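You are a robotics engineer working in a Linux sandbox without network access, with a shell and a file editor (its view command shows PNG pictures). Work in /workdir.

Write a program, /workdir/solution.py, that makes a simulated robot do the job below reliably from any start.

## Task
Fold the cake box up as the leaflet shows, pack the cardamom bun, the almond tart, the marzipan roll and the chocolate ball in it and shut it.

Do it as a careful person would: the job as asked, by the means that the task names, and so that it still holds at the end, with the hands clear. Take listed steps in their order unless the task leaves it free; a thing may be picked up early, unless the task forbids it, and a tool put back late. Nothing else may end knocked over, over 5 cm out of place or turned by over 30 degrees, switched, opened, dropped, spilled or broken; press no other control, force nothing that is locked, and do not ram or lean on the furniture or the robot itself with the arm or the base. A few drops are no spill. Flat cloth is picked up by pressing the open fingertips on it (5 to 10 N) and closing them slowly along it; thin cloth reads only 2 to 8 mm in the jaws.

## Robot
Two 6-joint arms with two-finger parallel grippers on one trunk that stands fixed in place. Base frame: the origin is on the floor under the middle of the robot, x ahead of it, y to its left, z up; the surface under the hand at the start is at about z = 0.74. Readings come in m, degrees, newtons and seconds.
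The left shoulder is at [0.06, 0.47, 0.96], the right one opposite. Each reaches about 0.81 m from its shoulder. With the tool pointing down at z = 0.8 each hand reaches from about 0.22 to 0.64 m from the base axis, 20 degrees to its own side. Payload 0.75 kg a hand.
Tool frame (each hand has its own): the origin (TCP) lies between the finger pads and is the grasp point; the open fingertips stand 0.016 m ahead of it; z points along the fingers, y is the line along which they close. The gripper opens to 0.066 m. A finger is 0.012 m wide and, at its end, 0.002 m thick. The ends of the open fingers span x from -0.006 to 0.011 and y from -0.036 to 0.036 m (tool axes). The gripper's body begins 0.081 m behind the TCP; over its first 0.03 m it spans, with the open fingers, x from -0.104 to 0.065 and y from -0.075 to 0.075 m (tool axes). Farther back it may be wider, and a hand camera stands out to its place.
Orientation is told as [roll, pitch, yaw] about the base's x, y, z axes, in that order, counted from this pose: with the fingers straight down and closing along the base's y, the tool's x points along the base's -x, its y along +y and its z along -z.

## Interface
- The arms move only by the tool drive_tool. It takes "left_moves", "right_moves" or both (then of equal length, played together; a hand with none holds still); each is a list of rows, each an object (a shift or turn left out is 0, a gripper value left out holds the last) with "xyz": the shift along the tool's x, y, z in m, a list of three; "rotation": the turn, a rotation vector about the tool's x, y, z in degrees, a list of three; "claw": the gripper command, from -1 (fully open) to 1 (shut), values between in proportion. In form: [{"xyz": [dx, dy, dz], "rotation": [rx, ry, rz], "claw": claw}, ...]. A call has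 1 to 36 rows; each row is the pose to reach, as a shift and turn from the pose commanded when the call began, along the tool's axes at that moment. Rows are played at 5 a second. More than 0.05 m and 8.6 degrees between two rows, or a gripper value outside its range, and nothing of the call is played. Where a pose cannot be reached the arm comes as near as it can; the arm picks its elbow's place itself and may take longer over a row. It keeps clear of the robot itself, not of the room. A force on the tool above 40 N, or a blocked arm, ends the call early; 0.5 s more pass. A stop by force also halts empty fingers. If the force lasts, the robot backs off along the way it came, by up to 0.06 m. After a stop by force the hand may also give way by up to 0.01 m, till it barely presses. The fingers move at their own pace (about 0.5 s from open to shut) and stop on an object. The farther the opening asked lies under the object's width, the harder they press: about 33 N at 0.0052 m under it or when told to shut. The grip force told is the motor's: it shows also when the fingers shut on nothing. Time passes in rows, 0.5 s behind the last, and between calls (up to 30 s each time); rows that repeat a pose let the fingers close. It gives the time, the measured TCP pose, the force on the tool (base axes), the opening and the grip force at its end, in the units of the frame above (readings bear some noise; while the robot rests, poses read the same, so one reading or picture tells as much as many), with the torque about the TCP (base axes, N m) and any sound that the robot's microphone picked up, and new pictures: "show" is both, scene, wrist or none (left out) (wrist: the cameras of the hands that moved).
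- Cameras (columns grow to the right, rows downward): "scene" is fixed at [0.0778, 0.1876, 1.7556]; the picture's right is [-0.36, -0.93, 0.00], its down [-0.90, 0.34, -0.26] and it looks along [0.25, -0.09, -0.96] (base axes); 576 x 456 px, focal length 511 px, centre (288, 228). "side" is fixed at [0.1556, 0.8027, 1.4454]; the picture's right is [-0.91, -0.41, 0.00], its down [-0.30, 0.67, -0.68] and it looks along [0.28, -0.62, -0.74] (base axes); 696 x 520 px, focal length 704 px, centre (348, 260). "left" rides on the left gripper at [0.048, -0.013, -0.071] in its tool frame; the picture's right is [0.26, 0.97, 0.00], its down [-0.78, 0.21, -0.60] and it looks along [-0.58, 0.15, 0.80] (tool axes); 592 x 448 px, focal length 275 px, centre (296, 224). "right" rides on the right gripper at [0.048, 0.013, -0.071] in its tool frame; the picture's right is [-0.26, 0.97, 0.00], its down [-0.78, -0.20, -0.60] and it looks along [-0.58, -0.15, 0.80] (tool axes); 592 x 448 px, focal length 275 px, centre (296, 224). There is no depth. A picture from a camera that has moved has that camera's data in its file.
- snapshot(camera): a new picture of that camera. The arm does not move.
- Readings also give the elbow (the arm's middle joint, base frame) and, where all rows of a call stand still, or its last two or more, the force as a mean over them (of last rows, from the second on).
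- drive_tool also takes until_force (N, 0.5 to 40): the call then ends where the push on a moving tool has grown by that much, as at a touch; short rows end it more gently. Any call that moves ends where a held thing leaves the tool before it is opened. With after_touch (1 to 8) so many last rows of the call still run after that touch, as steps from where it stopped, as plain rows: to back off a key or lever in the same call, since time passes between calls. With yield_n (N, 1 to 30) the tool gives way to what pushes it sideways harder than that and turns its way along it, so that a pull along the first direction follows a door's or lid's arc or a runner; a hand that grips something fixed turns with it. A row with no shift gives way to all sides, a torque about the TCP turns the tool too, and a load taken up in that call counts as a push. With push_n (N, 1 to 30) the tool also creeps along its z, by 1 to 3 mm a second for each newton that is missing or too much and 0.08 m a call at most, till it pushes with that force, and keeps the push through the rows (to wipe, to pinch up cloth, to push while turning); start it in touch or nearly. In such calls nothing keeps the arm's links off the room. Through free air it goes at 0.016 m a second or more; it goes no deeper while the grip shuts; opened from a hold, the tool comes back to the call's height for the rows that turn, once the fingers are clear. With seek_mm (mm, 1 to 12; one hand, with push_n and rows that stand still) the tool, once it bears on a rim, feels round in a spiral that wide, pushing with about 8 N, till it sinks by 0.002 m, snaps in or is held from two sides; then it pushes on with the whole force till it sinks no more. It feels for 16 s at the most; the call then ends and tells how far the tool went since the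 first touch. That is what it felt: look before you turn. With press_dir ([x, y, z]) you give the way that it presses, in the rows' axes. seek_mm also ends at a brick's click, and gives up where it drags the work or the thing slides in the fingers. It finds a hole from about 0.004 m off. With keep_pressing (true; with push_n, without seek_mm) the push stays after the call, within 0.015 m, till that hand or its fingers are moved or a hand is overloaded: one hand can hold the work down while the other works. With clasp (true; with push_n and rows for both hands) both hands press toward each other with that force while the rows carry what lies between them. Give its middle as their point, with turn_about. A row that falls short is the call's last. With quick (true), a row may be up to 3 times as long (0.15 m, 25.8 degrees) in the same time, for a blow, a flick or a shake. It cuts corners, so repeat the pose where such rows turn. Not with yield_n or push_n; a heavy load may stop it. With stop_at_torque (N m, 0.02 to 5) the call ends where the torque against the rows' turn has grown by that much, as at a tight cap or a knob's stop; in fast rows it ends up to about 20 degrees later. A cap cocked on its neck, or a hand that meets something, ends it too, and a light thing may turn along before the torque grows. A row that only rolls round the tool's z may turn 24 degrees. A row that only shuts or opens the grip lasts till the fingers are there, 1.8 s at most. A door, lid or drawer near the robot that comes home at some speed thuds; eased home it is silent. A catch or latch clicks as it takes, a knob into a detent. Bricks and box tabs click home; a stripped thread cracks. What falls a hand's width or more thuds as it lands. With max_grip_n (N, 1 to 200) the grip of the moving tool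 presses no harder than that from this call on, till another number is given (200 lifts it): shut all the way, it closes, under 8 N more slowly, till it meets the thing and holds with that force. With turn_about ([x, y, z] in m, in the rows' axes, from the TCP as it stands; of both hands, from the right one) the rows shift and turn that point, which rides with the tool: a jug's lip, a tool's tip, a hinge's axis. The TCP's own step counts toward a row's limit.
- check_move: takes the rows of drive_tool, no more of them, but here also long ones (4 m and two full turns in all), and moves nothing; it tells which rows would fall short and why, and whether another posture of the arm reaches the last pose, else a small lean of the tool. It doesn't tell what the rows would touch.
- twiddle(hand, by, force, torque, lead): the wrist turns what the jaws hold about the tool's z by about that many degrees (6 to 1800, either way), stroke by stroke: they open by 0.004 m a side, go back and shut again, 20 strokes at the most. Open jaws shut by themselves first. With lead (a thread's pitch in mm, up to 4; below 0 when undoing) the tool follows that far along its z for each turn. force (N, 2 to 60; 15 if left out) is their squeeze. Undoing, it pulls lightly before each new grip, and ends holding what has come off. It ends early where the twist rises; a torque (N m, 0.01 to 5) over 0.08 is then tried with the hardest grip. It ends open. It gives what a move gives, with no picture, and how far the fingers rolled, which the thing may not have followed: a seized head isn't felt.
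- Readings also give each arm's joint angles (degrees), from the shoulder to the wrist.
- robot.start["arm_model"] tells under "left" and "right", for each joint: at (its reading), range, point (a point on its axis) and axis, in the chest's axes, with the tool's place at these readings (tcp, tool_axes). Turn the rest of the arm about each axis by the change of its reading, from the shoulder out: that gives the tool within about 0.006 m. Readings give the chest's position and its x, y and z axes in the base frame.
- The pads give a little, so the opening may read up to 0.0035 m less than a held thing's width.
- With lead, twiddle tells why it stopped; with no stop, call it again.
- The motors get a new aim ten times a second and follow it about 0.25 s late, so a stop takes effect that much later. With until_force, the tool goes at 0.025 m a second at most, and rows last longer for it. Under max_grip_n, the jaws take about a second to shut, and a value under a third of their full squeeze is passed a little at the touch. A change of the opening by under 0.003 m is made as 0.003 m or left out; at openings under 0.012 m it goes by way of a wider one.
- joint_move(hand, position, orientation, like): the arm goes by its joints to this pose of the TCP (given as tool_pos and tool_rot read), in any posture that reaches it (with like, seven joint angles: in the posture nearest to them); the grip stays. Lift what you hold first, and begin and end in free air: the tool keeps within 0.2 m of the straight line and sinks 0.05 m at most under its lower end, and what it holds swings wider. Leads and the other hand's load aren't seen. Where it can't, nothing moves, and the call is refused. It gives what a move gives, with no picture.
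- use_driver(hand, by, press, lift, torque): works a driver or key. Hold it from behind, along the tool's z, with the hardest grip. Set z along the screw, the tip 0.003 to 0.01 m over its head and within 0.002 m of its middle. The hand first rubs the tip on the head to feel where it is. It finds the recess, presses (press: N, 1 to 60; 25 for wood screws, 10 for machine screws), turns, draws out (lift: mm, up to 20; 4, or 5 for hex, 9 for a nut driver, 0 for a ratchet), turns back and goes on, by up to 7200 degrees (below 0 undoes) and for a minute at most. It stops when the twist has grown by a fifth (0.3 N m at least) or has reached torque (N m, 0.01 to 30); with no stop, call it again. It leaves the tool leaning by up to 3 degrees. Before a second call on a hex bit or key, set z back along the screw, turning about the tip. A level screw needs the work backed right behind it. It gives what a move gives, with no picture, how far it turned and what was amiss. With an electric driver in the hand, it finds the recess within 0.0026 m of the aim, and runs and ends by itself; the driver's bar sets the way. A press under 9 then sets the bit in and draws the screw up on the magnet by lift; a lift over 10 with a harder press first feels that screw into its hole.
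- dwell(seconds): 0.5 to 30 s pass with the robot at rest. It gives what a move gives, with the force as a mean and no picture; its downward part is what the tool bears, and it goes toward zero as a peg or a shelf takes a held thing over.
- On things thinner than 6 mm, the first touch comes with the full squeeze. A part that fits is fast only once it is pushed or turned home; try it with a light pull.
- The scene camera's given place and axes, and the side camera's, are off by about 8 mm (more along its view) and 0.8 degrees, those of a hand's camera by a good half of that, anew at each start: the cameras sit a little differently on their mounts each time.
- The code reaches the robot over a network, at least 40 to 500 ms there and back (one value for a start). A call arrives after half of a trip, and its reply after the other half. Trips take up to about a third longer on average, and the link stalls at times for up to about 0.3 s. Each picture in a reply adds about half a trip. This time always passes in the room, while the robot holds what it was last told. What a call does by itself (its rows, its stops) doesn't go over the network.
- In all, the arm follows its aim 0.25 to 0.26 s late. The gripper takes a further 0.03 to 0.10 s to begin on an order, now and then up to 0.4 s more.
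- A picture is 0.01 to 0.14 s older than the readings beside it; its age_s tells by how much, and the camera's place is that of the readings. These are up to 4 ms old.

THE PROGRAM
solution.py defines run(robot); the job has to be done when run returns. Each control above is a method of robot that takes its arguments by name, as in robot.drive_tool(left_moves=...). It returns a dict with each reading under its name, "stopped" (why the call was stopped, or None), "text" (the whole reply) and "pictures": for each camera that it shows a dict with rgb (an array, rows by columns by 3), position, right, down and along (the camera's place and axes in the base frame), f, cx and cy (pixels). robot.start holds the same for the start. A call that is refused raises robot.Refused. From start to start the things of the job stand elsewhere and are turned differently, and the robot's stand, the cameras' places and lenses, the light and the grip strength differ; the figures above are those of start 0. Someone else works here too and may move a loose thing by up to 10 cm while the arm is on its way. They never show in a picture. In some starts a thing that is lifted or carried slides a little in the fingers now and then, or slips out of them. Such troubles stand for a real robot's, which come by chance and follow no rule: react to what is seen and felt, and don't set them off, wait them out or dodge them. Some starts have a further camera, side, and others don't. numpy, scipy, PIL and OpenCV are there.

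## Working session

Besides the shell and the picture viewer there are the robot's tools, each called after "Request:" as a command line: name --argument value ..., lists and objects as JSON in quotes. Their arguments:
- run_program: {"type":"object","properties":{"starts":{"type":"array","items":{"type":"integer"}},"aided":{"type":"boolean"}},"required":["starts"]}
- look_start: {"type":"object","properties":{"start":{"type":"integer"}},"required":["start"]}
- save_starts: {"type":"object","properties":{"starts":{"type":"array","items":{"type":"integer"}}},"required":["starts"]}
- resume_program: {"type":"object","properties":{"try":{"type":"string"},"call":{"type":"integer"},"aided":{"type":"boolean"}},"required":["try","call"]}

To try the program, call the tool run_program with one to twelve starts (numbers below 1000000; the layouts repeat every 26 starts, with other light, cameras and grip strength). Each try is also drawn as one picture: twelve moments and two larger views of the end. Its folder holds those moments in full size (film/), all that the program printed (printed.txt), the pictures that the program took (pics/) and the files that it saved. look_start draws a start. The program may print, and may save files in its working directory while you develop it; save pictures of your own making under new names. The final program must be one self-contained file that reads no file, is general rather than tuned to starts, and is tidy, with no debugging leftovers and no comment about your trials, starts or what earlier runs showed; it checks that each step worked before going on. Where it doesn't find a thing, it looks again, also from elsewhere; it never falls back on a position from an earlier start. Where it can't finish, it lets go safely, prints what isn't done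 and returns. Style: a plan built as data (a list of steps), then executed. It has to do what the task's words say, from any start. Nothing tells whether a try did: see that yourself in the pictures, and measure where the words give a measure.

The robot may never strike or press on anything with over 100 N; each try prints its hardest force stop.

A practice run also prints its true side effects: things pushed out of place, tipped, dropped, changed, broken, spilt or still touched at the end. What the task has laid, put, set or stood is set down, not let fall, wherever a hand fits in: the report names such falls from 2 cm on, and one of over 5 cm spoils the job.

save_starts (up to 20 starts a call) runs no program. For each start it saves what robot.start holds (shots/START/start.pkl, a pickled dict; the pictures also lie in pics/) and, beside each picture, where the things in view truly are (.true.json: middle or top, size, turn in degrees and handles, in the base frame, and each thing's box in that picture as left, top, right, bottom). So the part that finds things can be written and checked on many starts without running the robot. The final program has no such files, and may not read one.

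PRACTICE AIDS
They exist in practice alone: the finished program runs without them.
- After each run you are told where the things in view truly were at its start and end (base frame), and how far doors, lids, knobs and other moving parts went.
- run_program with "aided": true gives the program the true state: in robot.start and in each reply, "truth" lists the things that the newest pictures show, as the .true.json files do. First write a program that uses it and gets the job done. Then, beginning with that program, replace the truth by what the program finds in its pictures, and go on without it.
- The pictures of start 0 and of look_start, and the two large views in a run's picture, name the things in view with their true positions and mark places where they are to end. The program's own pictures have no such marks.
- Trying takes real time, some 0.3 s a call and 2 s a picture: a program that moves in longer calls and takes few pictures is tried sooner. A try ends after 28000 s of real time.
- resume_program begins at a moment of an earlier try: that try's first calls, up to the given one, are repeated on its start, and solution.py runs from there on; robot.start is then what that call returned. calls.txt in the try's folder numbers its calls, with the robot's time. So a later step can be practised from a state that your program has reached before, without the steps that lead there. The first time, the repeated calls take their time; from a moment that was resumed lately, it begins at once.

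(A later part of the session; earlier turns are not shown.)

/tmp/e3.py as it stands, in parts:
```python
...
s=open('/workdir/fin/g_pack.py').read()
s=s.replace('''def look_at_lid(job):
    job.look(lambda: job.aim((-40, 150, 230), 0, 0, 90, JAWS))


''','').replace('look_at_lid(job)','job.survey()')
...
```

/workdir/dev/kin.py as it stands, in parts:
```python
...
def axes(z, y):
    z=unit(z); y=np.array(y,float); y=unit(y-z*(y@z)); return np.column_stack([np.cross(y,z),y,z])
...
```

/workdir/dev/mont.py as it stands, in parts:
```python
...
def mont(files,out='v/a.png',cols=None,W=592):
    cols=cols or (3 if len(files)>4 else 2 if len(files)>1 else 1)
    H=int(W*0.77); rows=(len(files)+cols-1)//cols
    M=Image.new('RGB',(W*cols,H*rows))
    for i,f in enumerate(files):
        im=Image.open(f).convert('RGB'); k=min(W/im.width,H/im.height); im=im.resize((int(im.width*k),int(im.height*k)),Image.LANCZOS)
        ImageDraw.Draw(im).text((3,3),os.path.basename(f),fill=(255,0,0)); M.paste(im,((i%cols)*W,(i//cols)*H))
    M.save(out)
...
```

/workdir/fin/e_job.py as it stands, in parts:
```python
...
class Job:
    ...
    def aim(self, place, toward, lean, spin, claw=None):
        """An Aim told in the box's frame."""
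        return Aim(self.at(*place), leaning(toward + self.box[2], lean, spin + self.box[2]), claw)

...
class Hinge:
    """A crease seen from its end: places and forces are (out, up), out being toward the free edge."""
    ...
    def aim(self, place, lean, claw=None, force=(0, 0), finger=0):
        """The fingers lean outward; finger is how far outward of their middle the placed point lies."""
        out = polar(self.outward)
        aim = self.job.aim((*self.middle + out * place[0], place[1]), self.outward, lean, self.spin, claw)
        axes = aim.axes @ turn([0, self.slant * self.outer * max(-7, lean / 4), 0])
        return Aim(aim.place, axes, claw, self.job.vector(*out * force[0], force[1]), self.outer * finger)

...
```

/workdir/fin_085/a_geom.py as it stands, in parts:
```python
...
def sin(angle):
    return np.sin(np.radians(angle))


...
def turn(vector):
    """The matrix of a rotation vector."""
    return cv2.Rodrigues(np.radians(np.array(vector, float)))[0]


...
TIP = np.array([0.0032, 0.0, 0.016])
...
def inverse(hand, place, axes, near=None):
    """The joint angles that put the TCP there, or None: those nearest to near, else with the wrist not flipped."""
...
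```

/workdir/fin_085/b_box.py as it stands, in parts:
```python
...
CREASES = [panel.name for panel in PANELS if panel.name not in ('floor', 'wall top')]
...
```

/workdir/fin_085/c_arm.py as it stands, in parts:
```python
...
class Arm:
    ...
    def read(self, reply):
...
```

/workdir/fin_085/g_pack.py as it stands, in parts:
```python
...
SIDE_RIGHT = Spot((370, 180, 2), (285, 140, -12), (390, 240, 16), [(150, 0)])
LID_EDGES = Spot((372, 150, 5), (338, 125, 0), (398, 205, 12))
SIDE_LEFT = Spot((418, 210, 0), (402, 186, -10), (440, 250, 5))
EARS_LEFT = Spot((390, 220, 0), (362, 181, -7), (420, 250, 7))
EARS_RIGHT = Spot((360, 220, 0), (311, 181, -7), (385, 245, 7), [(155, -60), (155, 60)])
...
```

View /workdir/v/a.png

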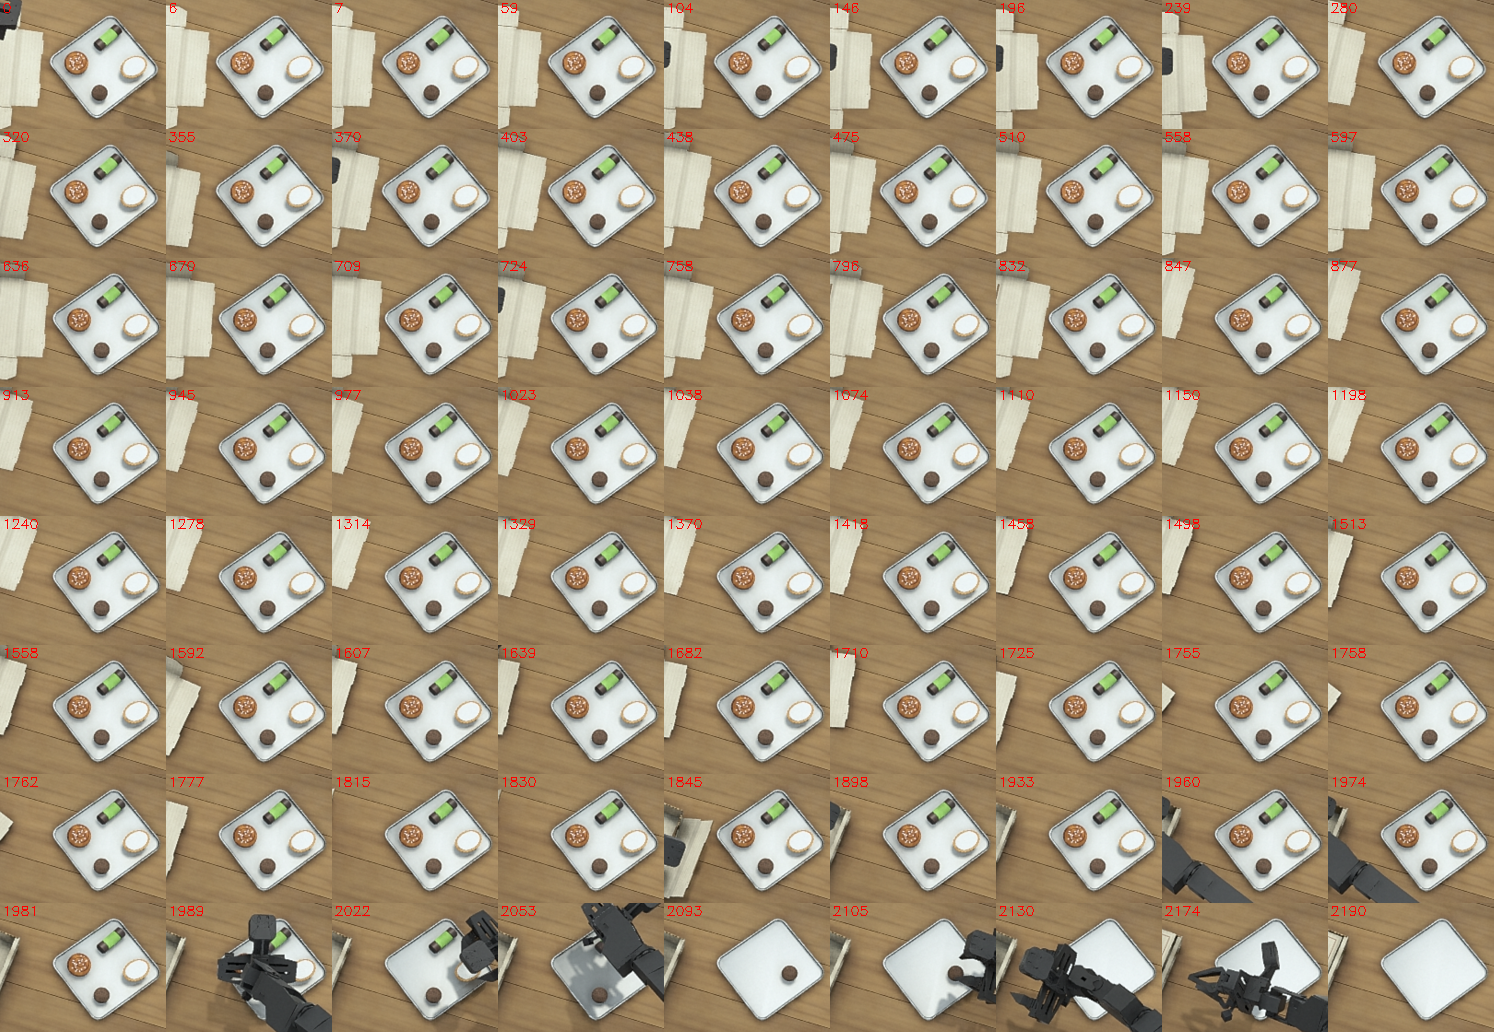

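```bash
cd /workdir; python3 - <<'E'
import sys; sys.path.insert(0,'dev'); from mont import mont
D='runs/085_start213/pics/'
mont([D+n+'.png' for n in '1984_right 1988_right 2010_right 2021_right 2043_right 2052_right 2074_right 2104_right 2126_right'.split()],'v/a.png',W=500)
E
sed -n '1930,2110p' runs/085_start213/calls.txt | grep -v check_move | awk '{printf "%s:%s%s ", $1,$2,substr($4,1,1)}'; echo; grep -n "CAKES\|Cake" fin/d_find.py | head; sed -n '/^Cake\|^CAKES/,/^def half/p' fin/d_find.py
```

```text
1930:1799.2d 1932:1804.2d 1933:1804.3s 1934:1804.5s 1936:1808.0d 1938:1810.4d 1940:1815.0d 1941:1815.1s 1943:1822.8d 1944:1822.9s 1946:1829.0d 1948:1829.3s 1949:1829.5s 1951:1831.0d 1953:1832.9d 1955:1836.5d 1957:1838.6d 1959:1842.3d 1961:1845.3d 1963:1847.2d 1965:1848.8d 1967:1850.5d 1969:1853.1d 1970:1853.2s 1972:1859.3d 1974:1861.5d 1975:1861.6s 1977:1869.8d 1979:1876.1d 1981:1876.4s 1982:1876.9s 1984:1878.4d 1986:1880.2d 1988:1883.6d 1990:1885.2d 1992:1890.3d 1994:1892.9d 1996:1894.8d 1998:1896.4d 2000:1898.1d 2002:1900.7d 2003:1900.8s 2005:1907.6d 2007:1910.5d 2008:1910.7s 2010:1915.2d 2012:1915.5s 2013:1916.0s 2015:1917.6d 2017:1919.3d 2019:1922.0d 2021:1924.2d 2023:1929.4d 2025:1931.9d 2027:1933.9d 2029:1935.4d 2031:1937.2d 2033:1939.7d 2034:1939.8s 2036:1946.5d 2038:1948.8d 2039:1949.0s 2041:1957.1d 2043:1962.6d 2045:1962.9s 2047:1965.8d 2049:1972.7d 2051:1975.1d 2052:1975.2s 2053:1975.4s 2055:1978.0d 2057:1984.8d 2058:1984.9s 2060:1993.1d 2062:1998.4d 2064:1998.7s 2065:1998.9s 2067:2000.4d 2069:2002.2d 2071:2005.5d 2073:2007.2d 2075:2011.2d 2077:2014.1d 2079:2016.1d 2081:2017.6d 2083:2019.4d 2085:2021.9d 2086:2022.0s 2088:2026.1d 2089:2026.2s 2090:2026.5s 2092:2028.2d 2094:2029.5d 2096:2034.1d 2098:2036.1d 2100:2039.0d 2102:2041.4d 2104:2043.1d 2106:2045.9d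 2108:2048.4d 2110:2049.8d 
144:Cake = namedtuple('Cake', 'layers corners girth slot')
145:CAKES = {
146:    'cardamom bun': Cake([('orange', [(24, 24, 1), (27, 27, 7), (27, 27, 12), (24, 24, 19), (15, 15, 25)])],
148:    'almond tart': Cake([('golden', [(24, 16, 0), (31.5, 22.5, 21)]), ('white', [(27.5, 18.5, 23)])],
150:    'marzipan roll': Cake([('chocolate', [(34, 6, 1), (34, 13, 11), (34, 7, 22)]),
152:    'chocolate ball': Cake([('cocoa', [(10, 10, 2), (16, 16, 8), (17.5, 17.5, 14), (15, 15, 22), (8, 8, 28)])],
Cake = namedtuple('Cake', 'layers corners girth slot')
CAKES = {
    'cardamom bun': Cake([('orange', [(24, 24, 1), (27, 27, 7), (27, 27, 12), (24, 24, 19), (15, 15, 25)])],
                         1, 11, (22, 32, 151)),
    'almond tart': Cake([('golden', [(24, 16, 0), (31.5, 22.5, 21)]), ('white', [(27.5, 18.5, 23)])],
                        1, 16, (-22, -15, 174)),
    'marzipan roll': Cake([('chocolate', [(34, 6, 1), (34, 13, 11), (34, 7, 22)]),
                           ('green', [(18, 6, 1), (18, 13, 11), (18, 7, 22)])], 0.2, 11, (50, -14, 155)),
    'chocolate ball': Cake([('cocoa', [(10, 10, 2), (16, 16, 8), (17.5, 17.5, 14), (15, 15, 22), (8, 8, 28)])],
                           1, 14, (-46, 38, 205))}
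Sighting = namedtuple('Sighting', 'match place yaw')


def half_sizes(cake):
```

View /workdir/v/a.png

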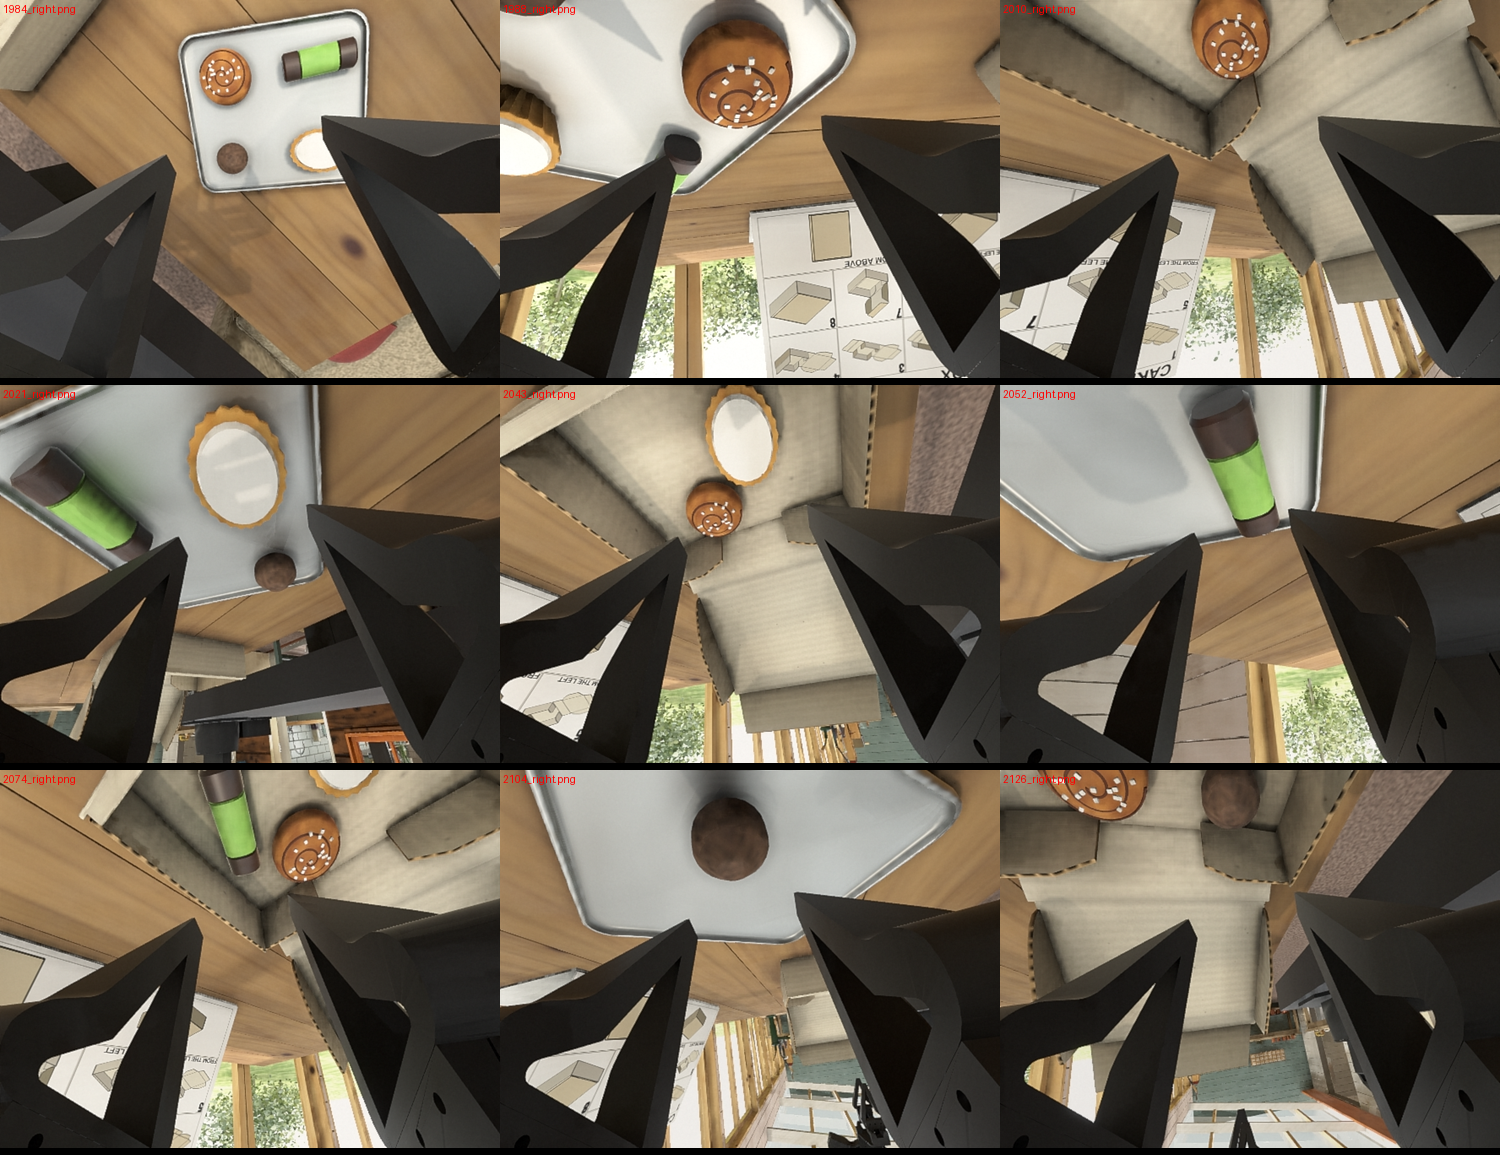

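```bash
cd /workdir; cat fin/hook.py | sed -n 1,134p; ls runs/084_start182 | head -20 | tr '\n' ' '
```

```text
# ================================================================ dev hook (logging, checkpoints)
import pickle, sys, time, traceback, os
RESUME, FIRST, LAST, SETUP, UNTIL = None, None, 99, None, 1e9
LOG = open('log.txt', 'w')
np.set_printoptions(suppress=True, linewidth=250, precision=3)
def log(*a): print(*a, file=LOG, flush=True)
def r0(v): return ' '.join('%.0f' % x for x in np.ravel(v))
def r1(v): return ' '.join('%.1f' % x for x in np.ravel(v))
def tname(n): return 'cake box ' + {'flap': 'lid flap', 'right wing': 'right lid wing', 'left wing': 'left lid wing'}.get(n, n)
def short(n): return ''.join(w[0] for w in n.split())
class Halt(BaseException): pass
class Proxy:
    def __init__(s, robot):
        s.r, s.n, s.start, s.truth, s.fresh, s.t, s.pose, s.step = robot, 0, robot.start, {}, {}, 0, None, 0
        s.note(robot.start)
    def note(s, r):
        s.t = r.get('time_s', s.t)
        if r.get('truth') and r.get('pictures'):
            s.fresh = {t['name']: t for t in r['truth']}; s.truth.update(s.fresh); s.frame()
    def __getattr__(s, name):
        f = getattr(s.r, name)
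        def g(**k):
            r = f(**k); s.n += 1; s.note(r)
            if name == 'check_move' and 'short' in r['text']: log('SHORT', r['text'][:300].replace('\n', '|'))
            if name == 'drive_tool':
                extra = [l for l in r['text'].split('\n') if not l.startswith(('left', 'right', 'time_s', 'chest', 'stops so far', 'stopped in row')) or 'short' in l]
                if extra: log('TEXT', s.n, extra)
                if r['stopped']: log('STOP', s.n, r['stopped'][:70])
            return r
        return g
    def ang(s, n): return s.truth.get('cake box ' + n, {'now': 0})['now']
    def frame(s):
        T = s.fresh; flat = lambda *ns: all(abs(s.ang(n)) < 2.5 for n in ns); A = []; P = []; D = []
        K = {'right side': (91.4, 0, -90), 'left side': (-91.4, 0, 90), 'front wall': (0, -76.5, 180), 'back wall': (0, 76.6, 0)}
        if flat('front wall'): K['wall top'] = (0, -129.7, 180)
        if flat('back wall'): K['lid'] = (0, 130, 0)
        if flat('back wall', 'lid'): K.update({'right lid wing': (86.3, 201.5, -90), 'left lid wing': (-86.3, 201.5, 90), 'lid flap': (0, 273, 0)})
        if 'cake box' in T: A.append(0); P.append(complex(*T['cake box']['centre'][:2])); D.append(np.exp(1j * np.radians(T['cake box']['yaw'])))
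        for k, (x, y, a) in K.items():
            t = T.get('cake box ' + k)
            if t: A.append(complex(x, y) / 1000); P.append(complex(*t['pivot'][:2])); D.append(complex(*t['axis'][:2]) * np.exp(-1j * np.radians(a)))
        if A:
            A = np.array(A); P = np.array(P); r = ((P - P.mean()) * np.conj(A - A.mean())).sum() + np.mean(D) * .015; r /= abs(r); c = P.mean() - r * A.mean()
            s.pose = [1000 * c.real, 1000 * c.imag, np.degrees(np.angle(r))]
    def state(s):
        return np.r_[s.pose, [sum(s.truth.get(tname(k), {'now': 0})['now'] for k in [n] + ['wall top'] * (n == 'inner wall')) for n in CREASES]]
P = None; JOB = None
def callers(n=3):
    f, out = sys._getframe(2), []
    while f and len(out) < n:
        if f.f_code.co_name not in ('move', 'g', 'go', '_move', 'wrapped', '_look', 'carry_out', '_carry_out', '<listcomp>'): out.append(f.f_code.co_name)
        f = f.f_back
    return '<'.join(out)
def report(job, tag):
    est = job.box; T = P.state() if P.pose is not None else est; d = est - T
    ang = ' '.join(f'{short(n)}{T[SLOT[n]]:.0f}' + (f'({d[SLOT[n]]:+.0f})' if abs(d[SLOT[n]]) > 2.5 else '') for n in CREASES if abs(T[SLOT[n]]) > 1.5 or abs(d[SLOT[n]]) > 2.5)
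    tilt = P.truth.get('cake box', {}).get('tilt')
    log(tag, P.n, f't{P.t:.0f}', r0(T[:3]), 'd', r1(d[:3]), ang, f'TILT{tilt}' if tilt else '')
def save(job):
    arms = {h: dict(a.__dict__, drive=(tuple(a.drive.aim), *a.drive[1:])) for h, a in job.arms.items()}
    rest = {k: v for k, v in job.__dict__.items() if k not in ('rig', 'arms', 'room')}
    pickle.dump(dict(arms=arms, job=rest, room=None if job.room is None else np.int8(np.clip(job.room, -100, 100)), n=P.n, truth=P.truth, pose=P.pose, step=P.step,
                     rig=dict(clicks=job.rig.clicks, scene_pose=job.rig.scene_pose, gains=job.rig.gains)), open(f'{P.n}.ck', 'wb'))
def load(job, f):
    d = pickle.load(open(f'/workdir/runs/{f}.ck', 'rb'))
    for h, v in d['arms'].items():
        job.arms[h].__dict__.update(v, drive=Drive(Aim(*v['drive'][0]), *v['drive'][1:]))
    job.__dict__.update(d['job']); job.rig.__dict__.update(d['rig']); job.room = None if d['room'] is None else np.float32(d['room'])
    P.n, P.truth, P.pose, P.step = d['n'], d['truth'], d['pose'], d['step']
_rigmove = Rig.move
def _move(self, ways, *a, **k):
    ok = _rigmove(self, ways, *a, **k)
    for h in ways:
        arm = self.arms[h]; p, R = arm.tips(); aim = arm.drive.aim; B = turn([0, 0, JOB.box[2]]); want = aim.place - aim.axes[:, 1] * aim.offset / 1000
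        log(' ', P.n, callers(2), h[0], P.t, '[' + r1(JOB.local(arm.finger(np.sign(aim.offset)))) + '] e', r1(1000 * (p - want) @ B), '/', r1(turn_of(R @ aim.axes.T) @ B),
            'ff', r0(aim.force @ B), 'F', r0(arm.force @ B), 'b %.0f' % arm.borne(), 'w %.1f %.1f' % (arm.width, arm.squeeze))
    if any(n in callers(3) for n in PEEK):
        P.snapshot(camera='right'); P.snapshot(camera='scene'); log('  PEEK', *[f"{k}={P.ang(k)}" for k in PEEKAT], 'tilt', P.truth.get('cake box', {}).get('tilt'), r0(P.pose))
    return ok
PEEK, PEEKAT = (), ('front wall', 'wall top', 'inner wall', 'back wall', 'lid', 'lid flap')
Rig.move = _move
_fit_box = fit_box
def fit_box(pictures, state, free=(), shift=10, spin=5):
    t = time.process_time(); f = _fit_box(pictures, state, free, shift, spin)
    log('  FIT', P.n, [p.camera[0] for p in pictures], shift, 'match %.2f' % f.match, r1(f.state[:3] - state[:3]), 'cpu %.1f' % (time.process_time() - t)); return f
_joblook, _glance, _find = Job.look, Job.glance, Job.find
def _look(self, *a, **k):
    _joblook(self, *a, **k); report(self, '--- ' + callers(2)); save(self)
    if P.t > UNTIL: raise Halt
Job.look = _look
def wrapped(self, hand): _glance(self, hand); report(self, 'GLANCE ' + hand[0])
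Job.glance = wrapped
def wrapped(self): _find(self); report(self, '--- find')
Job.find = wrapped
_fit_arms = fit_arms
def fit_arms(*a):
    out = _fit_arms(*a); log('CAL count', out[2], 'of', len(a[0]), {h: r1(np.degrees(x[6:12])) for h, x in out[0].items()}); return out
_find_cake = find_cake
def find_cake(picture, cake, near, reach):
    s = _find_cake(picture, cake, near, reach); name = next(n for n, c in CAKES.items() if c is cake); t = P.truth.get(name)
    log('CAKE', P.n, name.split()[1], picture.camera, reach, 'match %.2f' % s.match, r0(1000 * s.place[:2]), s.yaw,
        *(['err', r1(1000 * (s.place[:2] - t['centre'][:2])), t.get('yaw'), 'local', r0(JOB.local(np.array(t['centre']))), 'tilt', t.get('tilt')] if t else [])); return s
_init = Failed.__init__
def wrapped(self, *a):
    _init(self, *a); c = callers(5)
    if not any(x in c for x in ('reaches', 'wrist_turn')): log('--- FAILED', P.n, type(self).__name__, *a, c)
Failed.__init__ = wrapped
_carry = carry_out
def carry_out(job, step):
    P.step = PLAN.index(step); log('=== STEP', P.step, step.what, P.n, f't{P.t:.0f}')
    if P.step > LAST: raise Halt
    out = _carry(job, step); report(job, f'=== end {out}'); P.step += 1; save(job); return out
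_run, _jobinit = run, Job.__init__
def wrapped(self, robot):
    global JOB
    _jobinit(self, robot) if not RESUME else _resume(self, robot); JOB = self
    if SETUP: SETUP(self)
def _resume(job, robot):
    robot.start = dict(robot.start, pictures={}); _jobinit(job, robot); load(job, RESUME)
Job.__init__ = wrapped
def run(robot):
    global P, PLAN, carry_out
    P = Proxy(robot); inner = carry_out
    if 'CONFIG' in globals(): globals().update(CONFIG(robot.start['time_s']))
    def carry_out(job, step):
        first = FIRST if FIRST is not None else START[0] if START else (START.append(P.step) or P.step)
        return None if PLAN.index(step) < first else inner(job, step)
    START = []
    try: _run(P)
    except Halt: log('=== HALT', P.n, P.t)
    except Exception: log('=== CRASH', traceback.format_exc()); print(traceback.format_exc()[-600:])
1024.ck 1056.ck 1102.ck 1124.ck 1158.ck 1196.ck 1232.ck 1273.ck 129.ck 1295.ck 1348.ck 1388.ck 1403.ck 1448.ck 1493.ck 1527.ck 1563.ck 1578.ck 1617.ck 1645.ck 
```

```bash
cd /workdir; cat > /tmp/w.py <<'E'
import numpy as np
src=''.join(open(f'/workdir/fin/{n}.py').read() for n in ('a_geom','b_box','c_arm','d_find','e_job','f_fold','g_pack'))
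exec(src)
class J(Job):
    def __init__(s,b): s.box=np.zeros(3+len(CREASES)); s.box[:3]=b
def qs(b,name,setback,leans,width=66):
    job=J(b); h=Hinge(job,name); q=None; out=[]
    for lean in leans:
        a=h.aim((-setback,3+2*sin(lean)),lean,None,finger=-width/2)
        q=inverse('left',a.place-a.axes@(TIP+[0,a.offset/1000,0]),a.axes,q); out.append(np.degrees(q))
    return np.array(out)
np.set_printoptions(suppress=True,linewidth=150)
if __name__=='__main__':
  for b in ((368,185,4),(372,150,5),(398,205,12),(338,205,12),(398,205,0),(338,125,0)):
    print(b); print(qs(b,'right wing',42,[0,8,17,25,34,42]).round())
E
python3 /tmp/w.py; grep -h "short" runs/08[234]*/log.txt | cut -c1-420 | sort | uniq -c | sort -rn | head -20
```

```text
(368, 185, 4)
[[-13.  29. 113.   0.  38.  73.]
 [-14.  25. 120.   5.  27.  67.]
 [-16.  22. 128.  21.  16.  50.]
 [-18.  20. 134.  72.  10.  -1.]
 [-21.  20. 140. 129.  17. -61.]
 [-23.  21. 144. 142.  30. -77.]]
(372, 150, 5)
[[-17.  30. 111.   0.  39.  68.]
 [-19.  26. 118.   7.  29.  60.]
 [-22.  23. 125.  24.  19.  41.]
 [-24.  21. 131.  64.  13.  -0.]
 [-28.  21. 137. 112.  19. -51.]
 [-31.  23. 141. 128.  30. -70.]]
(398, 205, 12)
[[ -9.  28. 114.   0.  38.  69.]
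 [-10.  24. 121.   7.  27.  62.]
 [-13.  21. 128.  25.  17.  42.]
 [-15.  20. 134.  71.  12.  -6.]
 [-18.  20. 140. 120.  19. -57.]
 [-22.  21. 144. 134.  31. -74.]]
(338, 205, 12)
[[-10.  22. 128.   0.  31.  68.]
 [-12.  18. 134.   9.  21.  57.]
 [-16.  15. 141.  41.  12.  23.]
 [-19.  14. 146.  99.  13. -38.]
 [-24.  15. 151. 128.  24. -71.]
 [-28.  19. 155. 134.  37. -83.]]
(398, 205, 0)
[[ -9.  34. 103.   0.  43.  81.]
 [-10.  29. 111.   3.  32.  78.]
 [-11.  26. 119.  10.  19.  70.]
 [-12.  24. 126.  39.   8.  40.]
 [-13.  23. 132. 139.  11. -60.]
 [-15.  24. 138. 156.  24. -79.]]
(338, 125, 0)
[[-23.  29. 112.   0.  39.  67.]
 [-25.  25. 119.   7.  29.  60.]
 [-27.  22. 126.  25.  18.  40.]
 [-30.  21. 132.  66.  13.  -3.]
 [-33.  21. 138. 113.  19. -52.]
 [-36.  22. 142. 129.  30. -71.]]
      4 SHORT right hand would fall short: row 6, 7, 8, 9, 10, 11, 12, 13, 14, 15, 16, 17, 18, 19, 20, 21, 22 (row 6: joint 4 at its end (1 is at the shoulder); short by 0.019 m and 4.0 degrees; another posture of the arm reaches the last pose)
      3 SHORT right hand would fall short: row 2, 3, 4, 5, 6, 15, 16 (row 2: the arm would meet the robot's body; short by 0.013 m and 4.0 degrees; another posture of the arm reaches the last pose)
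      3 SHORT right hand would fall short: row 2, 3, 4, 5 (row 2: the arm would meet the robot's body; short by 0.013 m and 4.0 degrees; another posture of the arm reaches the last pose)
      2 SHORT right hand would fall short: row 9, 10, 11, 12, 13, 14, 15, 16, 17, 18, 19, 20, 21, 22, 23, 24, 25, 26, 27, 28, 29, 30, 31, 32, 33, 34, 35 (row 9: joint 6 at its end (1 is at the shoulder); short by 0.01 m and 3.0 degrees; another posture of the arm reaches the last pose)
      2 SHORT right hand would fall short: row 16, 17, 18, 19, 20, 21, 22, 23, 24, 25, 26, 27, 28, 29, 30, 31, 32, 33, 34, 35, 36 (row 16: joint 4 at its end (1 is at the shoulder); short by 0.008 m and 4.0 degrees; another posture of the arm reaches the last pose)
      2 SHORT right hand would fall short: row 15, 16, 17, 18, 19, 20, 21, 22, 23, 24, 25, 26, 27, 28, 29, 30, 31, 32, 33, 34, 35, 36 (row 15: joint 4 at its end (1 is at the shoulder); short by 0.009 m and 5.0 degrees; another posture of the arm reaches the last pose)
      2 SHORT right hand would fall short: row 13, 14, 15, 16, 17, 18, 19, 20, 21, 22, 23, 24, 25, 26, 27, 28, 29, 30, 31, 32, 33, 34, 35, 36 (row 13: joint 4 at its end (1 is at the shoulder); short by 0.012 m and 5.0 degrees; another posture of the arm reaches the last pose)
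      2 SHORT right hand would fall short: row 10, 11, 12, 13, 14, 15, 16, 17, 18, 19, 20, 21, 22, 23, 24, 25, 26, 27, 28, 29, 30, 31, 32, 33, 34 (row 10: joint 4 at its end (1 is at the shoulder); short by 0.011 m and 3.0 degrees; another posture of the arm reaches the last pose)
      2 SHORT right hand would fall short: row 10, 11, 12, 13, 14, 15, 16, 17, 18, 19, 20, 21, 22, 23, 24, 25, 26, 27, 28, 29, 30, 31, 32 (row 10: joint 4 at its end (1 is at the shoulder); short by 0.007 m and 3.0 degrees; another posture of the arm reaches the last pose)
      2 SHORT right hand would fall short: row 1, 2 (row 1: the arm would meet the robot's body; short by 0.007 m and 1.0 degrees; no clear posture reaches the last pose from here; it does with the tool turned by [12.0, 9.0, -1.0] degrees about the base axes)
      1 TEXT 1973 ["right hand out of reach, approached as far as the arm can: row 5 (row 5: the arm can't take that pose from this posture; short by 0.005 m and 0.0 degrees)", 'head pan, tilt: [-11.2, 67.9]']
      1 SHORT right hand would fall short: row 2, 3, 4, 5, 6, 7 (row 2: the arm would meet the robot's body; short by 0.02 m and 6.0 degrees; no clear posture reaches the last pose from here)
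      1 SHORT right hand would fall short: row 2 (row 2: the arm can't take that pose from this posture; short by 0.013 m and 1.0 degrees; another posture of the arm reaches the last pose)
      1 SHORT right hand would fall short: row 1, 2 (row 1: the arm would meet the robot's body; short by 0.012 m and 1.0 degrees; no clear posture reaches the last pose from here; it does with the tool turned by [12.0, 9.0, -1.0] degrees about the base axes)
      1 SHORT right hand would fall short: row 1, 2 (row 1: the arm would meet the robot's body; short by 0.011 m and 1.0 degrees; no clear posture reaches the last pose from here; it does with the tool turned by [12.0, 9.0, -1.0] degrees about the base axes)
      1 SHORT right hand would fall short: row 1, 2 (row 1: the arm would meet the robot's body; short by 0.006 m and 1.0 degrees; no clear posture reaches the last pose from here; it does with the tool turned by [12.0, 9.0, -1.0] degrees about the base axes)
      1 SHORT right hand would fall short: row 1, 2 (row 1: the arm would meet the robot's body; short by 0.004 m and 0.0 degrees; no clear posture reaches the last pose from here; it does with the tool turned by [12.0, 9.0, -1.0] degrees about the base axes)
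      1 SHORT left hand would fall short: row 4, 5, 6, 7, 8, 9, 10 (row 4: the arm would meet the robot's body; short by 0.008 m and 0.0 degrees; another posture of the arm reaches the last pose)
      1 SHORT left hand would fall short: row 4, 5, 6, 7, 8, 9, 10 (row 4: the arm would meet the robot's body; short by 0.006 m and 0.0 degrees; another posture of the arm reaches the last pose)
      1 SHORT left hand would fall short: row 3 (row 3: the arm would meet the robot's body; short by 0.004 m and 0.0 degrees; no clear posture reaches the last pose from here; it does with the tool turned by [-5.0, 14.0, 0.0] degrees about the base axes)
```

```bash
cd /workdir; sed -n '300,530p' runs/085_start231/calls.txt | awk '{d=$2-p; p=$2; k=substr($4,1,2); if(k=="ch"){printf "c"} else if(k=="dr"){printf "%s:%.1f ",$1,d} else {printf "[%s] ",k}}'; echo; ls runs/085_start231/pics | grep png | sort -n | tail -24 | tr '\n' ' '; python3 - <<'E'
import sys,glob,os; sys.path.insert(0,'/workdir/dev'); from mont import mont
fs=sorted(glob.glob('/workdir/runs/085_start231/pics/*.png'),key=lambda f:int(os.path.basename(f).split('_')[0]))[-12:]
mont(fs,'/workdir/v/a.png',W=375)
E
```

```text
[sn] c302:3.7 [sn] c305:1.5 c307:1.2 c309:1.0 c311:1.1 c313:1.0 c315:1.1 c317:1.0 c319:2.4 c321:1.9 c323:1.9 c325:1.8 c327:1.3 c329:1.7 cc332:2.7 c334:3.0 [sn] [sn] c338:2.4 [sn] c341:1.4 c343:1.3 c345:1.0 c347:1.0 c349:1.1 c351:1.0 c353:1.0 c355:1.0 c357:2.5 c359:1.8 c361:2.4 c363:1.8 c365:1.2 c367:1.3 c369:1.2 c371:2.2 c373:1.8 [sn] c376:3.1 [sn] [sn] c380:2.8 [sn] c383:1.4 c385:1.2 c387:1.1 c389:2.4 c391:1.7 c393:1.8 c395:1.8 c397:1.7 c399:1.2 c401:1.3 c403:1.8 cc406:2.7 c408:6.0 [sn] [sn] c412:2.0 [sn] c415:1.8 c417:1.6 c419:1.5 c421:2.2 c423:2.6 [sn] [sn] c427:3.6 [sn] c430:1.4 c432:1.3 c434:1.0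 c436:2.4 c438:1.8 c440:1.3 c442:1.7 c444:1.8 c446:1.2 c448:1.7 c450:1.9 c452:2.7 c454:1.9 [sn] c457:2.9 [sn] [sn] c461:2.6 [sn] c464:1.4 c466:1.2 c468:1.1 c470:2.4 c472:1.8 c474:1.6 c476:1.4 c478:1.4 c480:1.8 c482:1.2 c484:1.8 c486:2.6 c488:1.9 [sn] c491:2.9 [sn] [sn] c495:4.0 [sn] c498:1.8 c500:1.6 c502:1.3 c504:2.4 c506:2.7 [sn] [sn] c510:3.7 [sn] c513:1.4 c515:1.3 c517:1.0 c519:1.0 c521:1.0 cc524:2.6 c526:2.4 [sn] [sn] c530:3.7 
370_left.png 406_left.png 409_left.png 410_scene.png 413_left.png 442_left.png 443_scene.png 446_left.png 457_left.png 458_scene.png 461_left.png 489_left.png 492_left.png 493_scene.png 496_left.png 524_left.png 527_left.png 528_scene.png 531_left.png 542_left.png 543_scene.png 546_left.png 562_left.png 563_scene.png 
```

View /workdir/v/a.png

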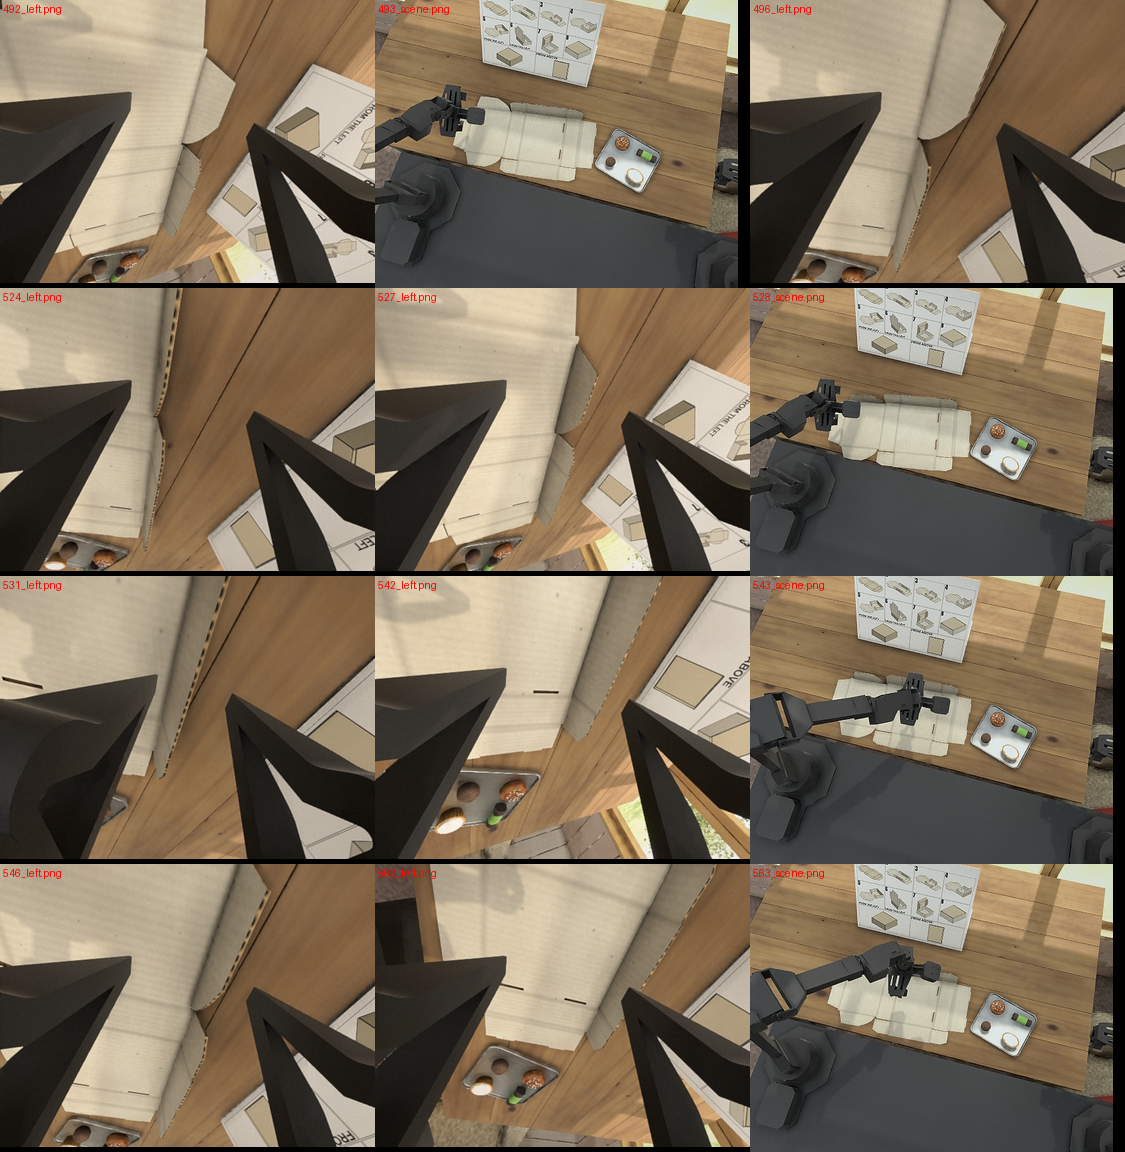

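```bash
cd /workdir; cat > /tmp/w2.py <<'E'
exec(open('/tmp/w.py').read().split("if __name__")[0])
def minq5(b,name,s,setback):
    job=J(b); h=Hinge(job,name); q=None; m=99; q4=0
    for lean in np.linspace(0,45,16):
        a=h.aim((-setback,3+2*sin(lean)),lean,None,finger=-33); axes=a.axes@turn([0,s*lean*h.outer,0])
        q=inverse('left',a.place-axes@(TIP+[0,a.offset/1000,0]),axes,q)
        if q is None: return np.nan,np.nan
        m=min(m,np.degrees(q[4])); q4=max(q4,abs(np.degrees(q[3])))
    return m,q4
for name,spot in (('right side',SIDE_RIGHT),('right wing',LID_EDGES),('flap',LID_EDGES),('left side',SIDE_LEFT),('left wing',SIDE_LEFT),('inner wall',SIDE_LEFT),('left side',EARS_LEFT),('right side',EARS_RIGHT)):
    P=[spot.home]+list(product(*zip(spot.low,spot.high)))
    for s in (0,.25,.4):
        r=np.array([[minq5(b,name,s,sb) for sb in (4,42)] for b in P])
        print(name,s,'q5',r[:,:,0].min(1).round(),'q4',np.nanmax(r[:,:,1]).round())
E
python3 /tmp/w2.py; grep -h "^CAL" runs/084*/log.txt | cut -c1-150
```

```text
right side 0 q5 [28. 26. 38. 16. 27. 23. 41. 14. 30.] q4 126.0
right side 0.25 q5 [39. 36. 44. 25. 33. 36. 51. 25. 39.] q4 97.0
right side 0.4 q5 [44. 40. 45. 29. 35. 42. 55. 30. 43.] q4 86.0
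right wing 0 q5 [13. 13. 18.  6. 11. 13. 19.  6. 12.] q4 158.0
right wing 0.25 q5 [22. 21. 25. 14. 17. 23. 27. 15. 20.] q4 127.0
right wing 0.4 q5 [26. 25. 28. 18. 20. 28. 31. 20. 24.] q4 111.0
flap 0 q5 [27. 27. 20. 26. 20. 34. 27. 33. 26.] q4 50.0
flap 0.25 q5 [27. 27. 20. 26. 20. 34. 27. 33. 26.] q4 40.0
flap 0.4 q5 [27. 27. 20. 26. 20. 34. 27. 33. 26.] q4 35.0
left side 0 q5 [35. 34. 37. 29. 31. 37. 40. 32. 34.] q4 28.0
left side 0.25 q5 [35. 34. 37. 29. 31. 37. 40. 32. 34.] q4 36.0
left side 0.4 q5 [35. 34. 37. 29. 31. 37. 40. 32. 34.] q4 42.0
left wing 0 q5 [23. 25. 21. 24. 19. 29. 25. 29. 23.] q4 13.0
left wing 0.25 q5 [23. 25. 21. 24. 19. 29. 25. 29. 23.] q4 20.0
left wing 0.4 q5 [23. 25. 21. 24. 19. 29. 25. 29. 23.] q4 25.0
inner wall 0 q5 [35. 38. 30. 37. 31. 43. 34. 42. 35.] q4 83.0
inner wall 0.25 q5 [22. 25. 16. 26. 19. 29. 20. 30. 22.] q4 112.0
inner wall 0.4 q5 [14. 18.  9. 20. 12. 22. 12. 24. 15.] q4 139.0
left side 0 q5 [32. 32. 35. 26. 28. 36. 39. 31. 33.] q4 32.0
left side 0.25 q5 [32. 32. 35. 26. 28. 36. 39. 31. 33.] q4 41.0
left side 0.4 q5 [32. 32. 35. 26. 28. 36. 39. 31. 33.] q4 47.0
right side 0 q5 [23. 24. 31. 18. 24. 23. 31. 17. 24.] q4 119.0
right side 0.25 q5 [33. 33. 39. 26. 31. 34. 42. 27. 34.] q4 92.0
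right side 0.4 q5 [38. 38. 42. 30. 35. 40. 46. 32. 39.] q4 82.0
CAL count 6 of 12 {'left': '-0.3 0.1 -0.0 -0.1 -2.0 0.9', 'right': '0.9 0.3 -0.2 -3.0 -1.0 1.9'}
CAL count 6 of 12 {'left': '-1.0 0.2 -0.1 1.4 -2.0 -1.5', 'right': '-0.5 0.2 -0.2 -0.1 0.7 -2.7'}
CAL count 5 of 12 {'left': '-0.5 0.0 0.1 1.5 -0.6 0.8', 'right': '-1.0 -0.3 0.1 3.3 -0.6 1.4'}
CAL count 6 of 12 {'left': '0.4 0.3 -0.2 -0.7 0.2 -0.4', 'right': '0.2 -0.2 0.3 -0.5 -1.4 -1.3'}
CAL count 6 of 12 {'left': '2.4 -0.4 0.2 -5.7 0.2 -1.5', 'right': '-1.3 -0.7 0.6 3.6 -1.1 -3.2'}
CAL count 6 of 12 {'left': '-0.6 0.2 -0.0 -0.2 -0.6 0.8', 'right': '0.5 0.2 -0.3 -2.7 2.1 2.1'}
CAL count 6 of 12 {'left': '0.2 0.1 -0.2 -2.0 -1.8 0.1', 'right': '0.3 0.0 -0.1 -1.8 0.1 1.3'}
CAL count 4 of 11 {'left': '-0.7 -0.3 0.4 2.4 0.3 0.6', 'right': '-0.9 -0.0 -0.4 2.9 1.6 -1.9'}
CAL count 6 of 12 {'left': '-0.7 -0.0 0.1 0.5 -2.1 3.0', 'right': '-0.8 -0.3 0.1 1.0 0.0 -1.8'}
CAL count 6 of 12 {'left': '-0.1 0.2 -0.1 0.4 -1.4 -1.2', 'right': '-0.5 -0.0 -0.1 1.7 -2.0 3.2'}
CAL count 6 of 12 {'left': '2.2 -0.3 0.3 -4.8 2.0 -0.7', 'right': '-0.1 -0.3 0.2 1.3 -0.1 3.3'}
CAL count 6 of 12 {'left': '0.3 0.1 -0.1 -1.1 -0.8 -2.7', 'right': '-0.7 -0.1 -0.0 1.3 0.1 0.2'}
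```

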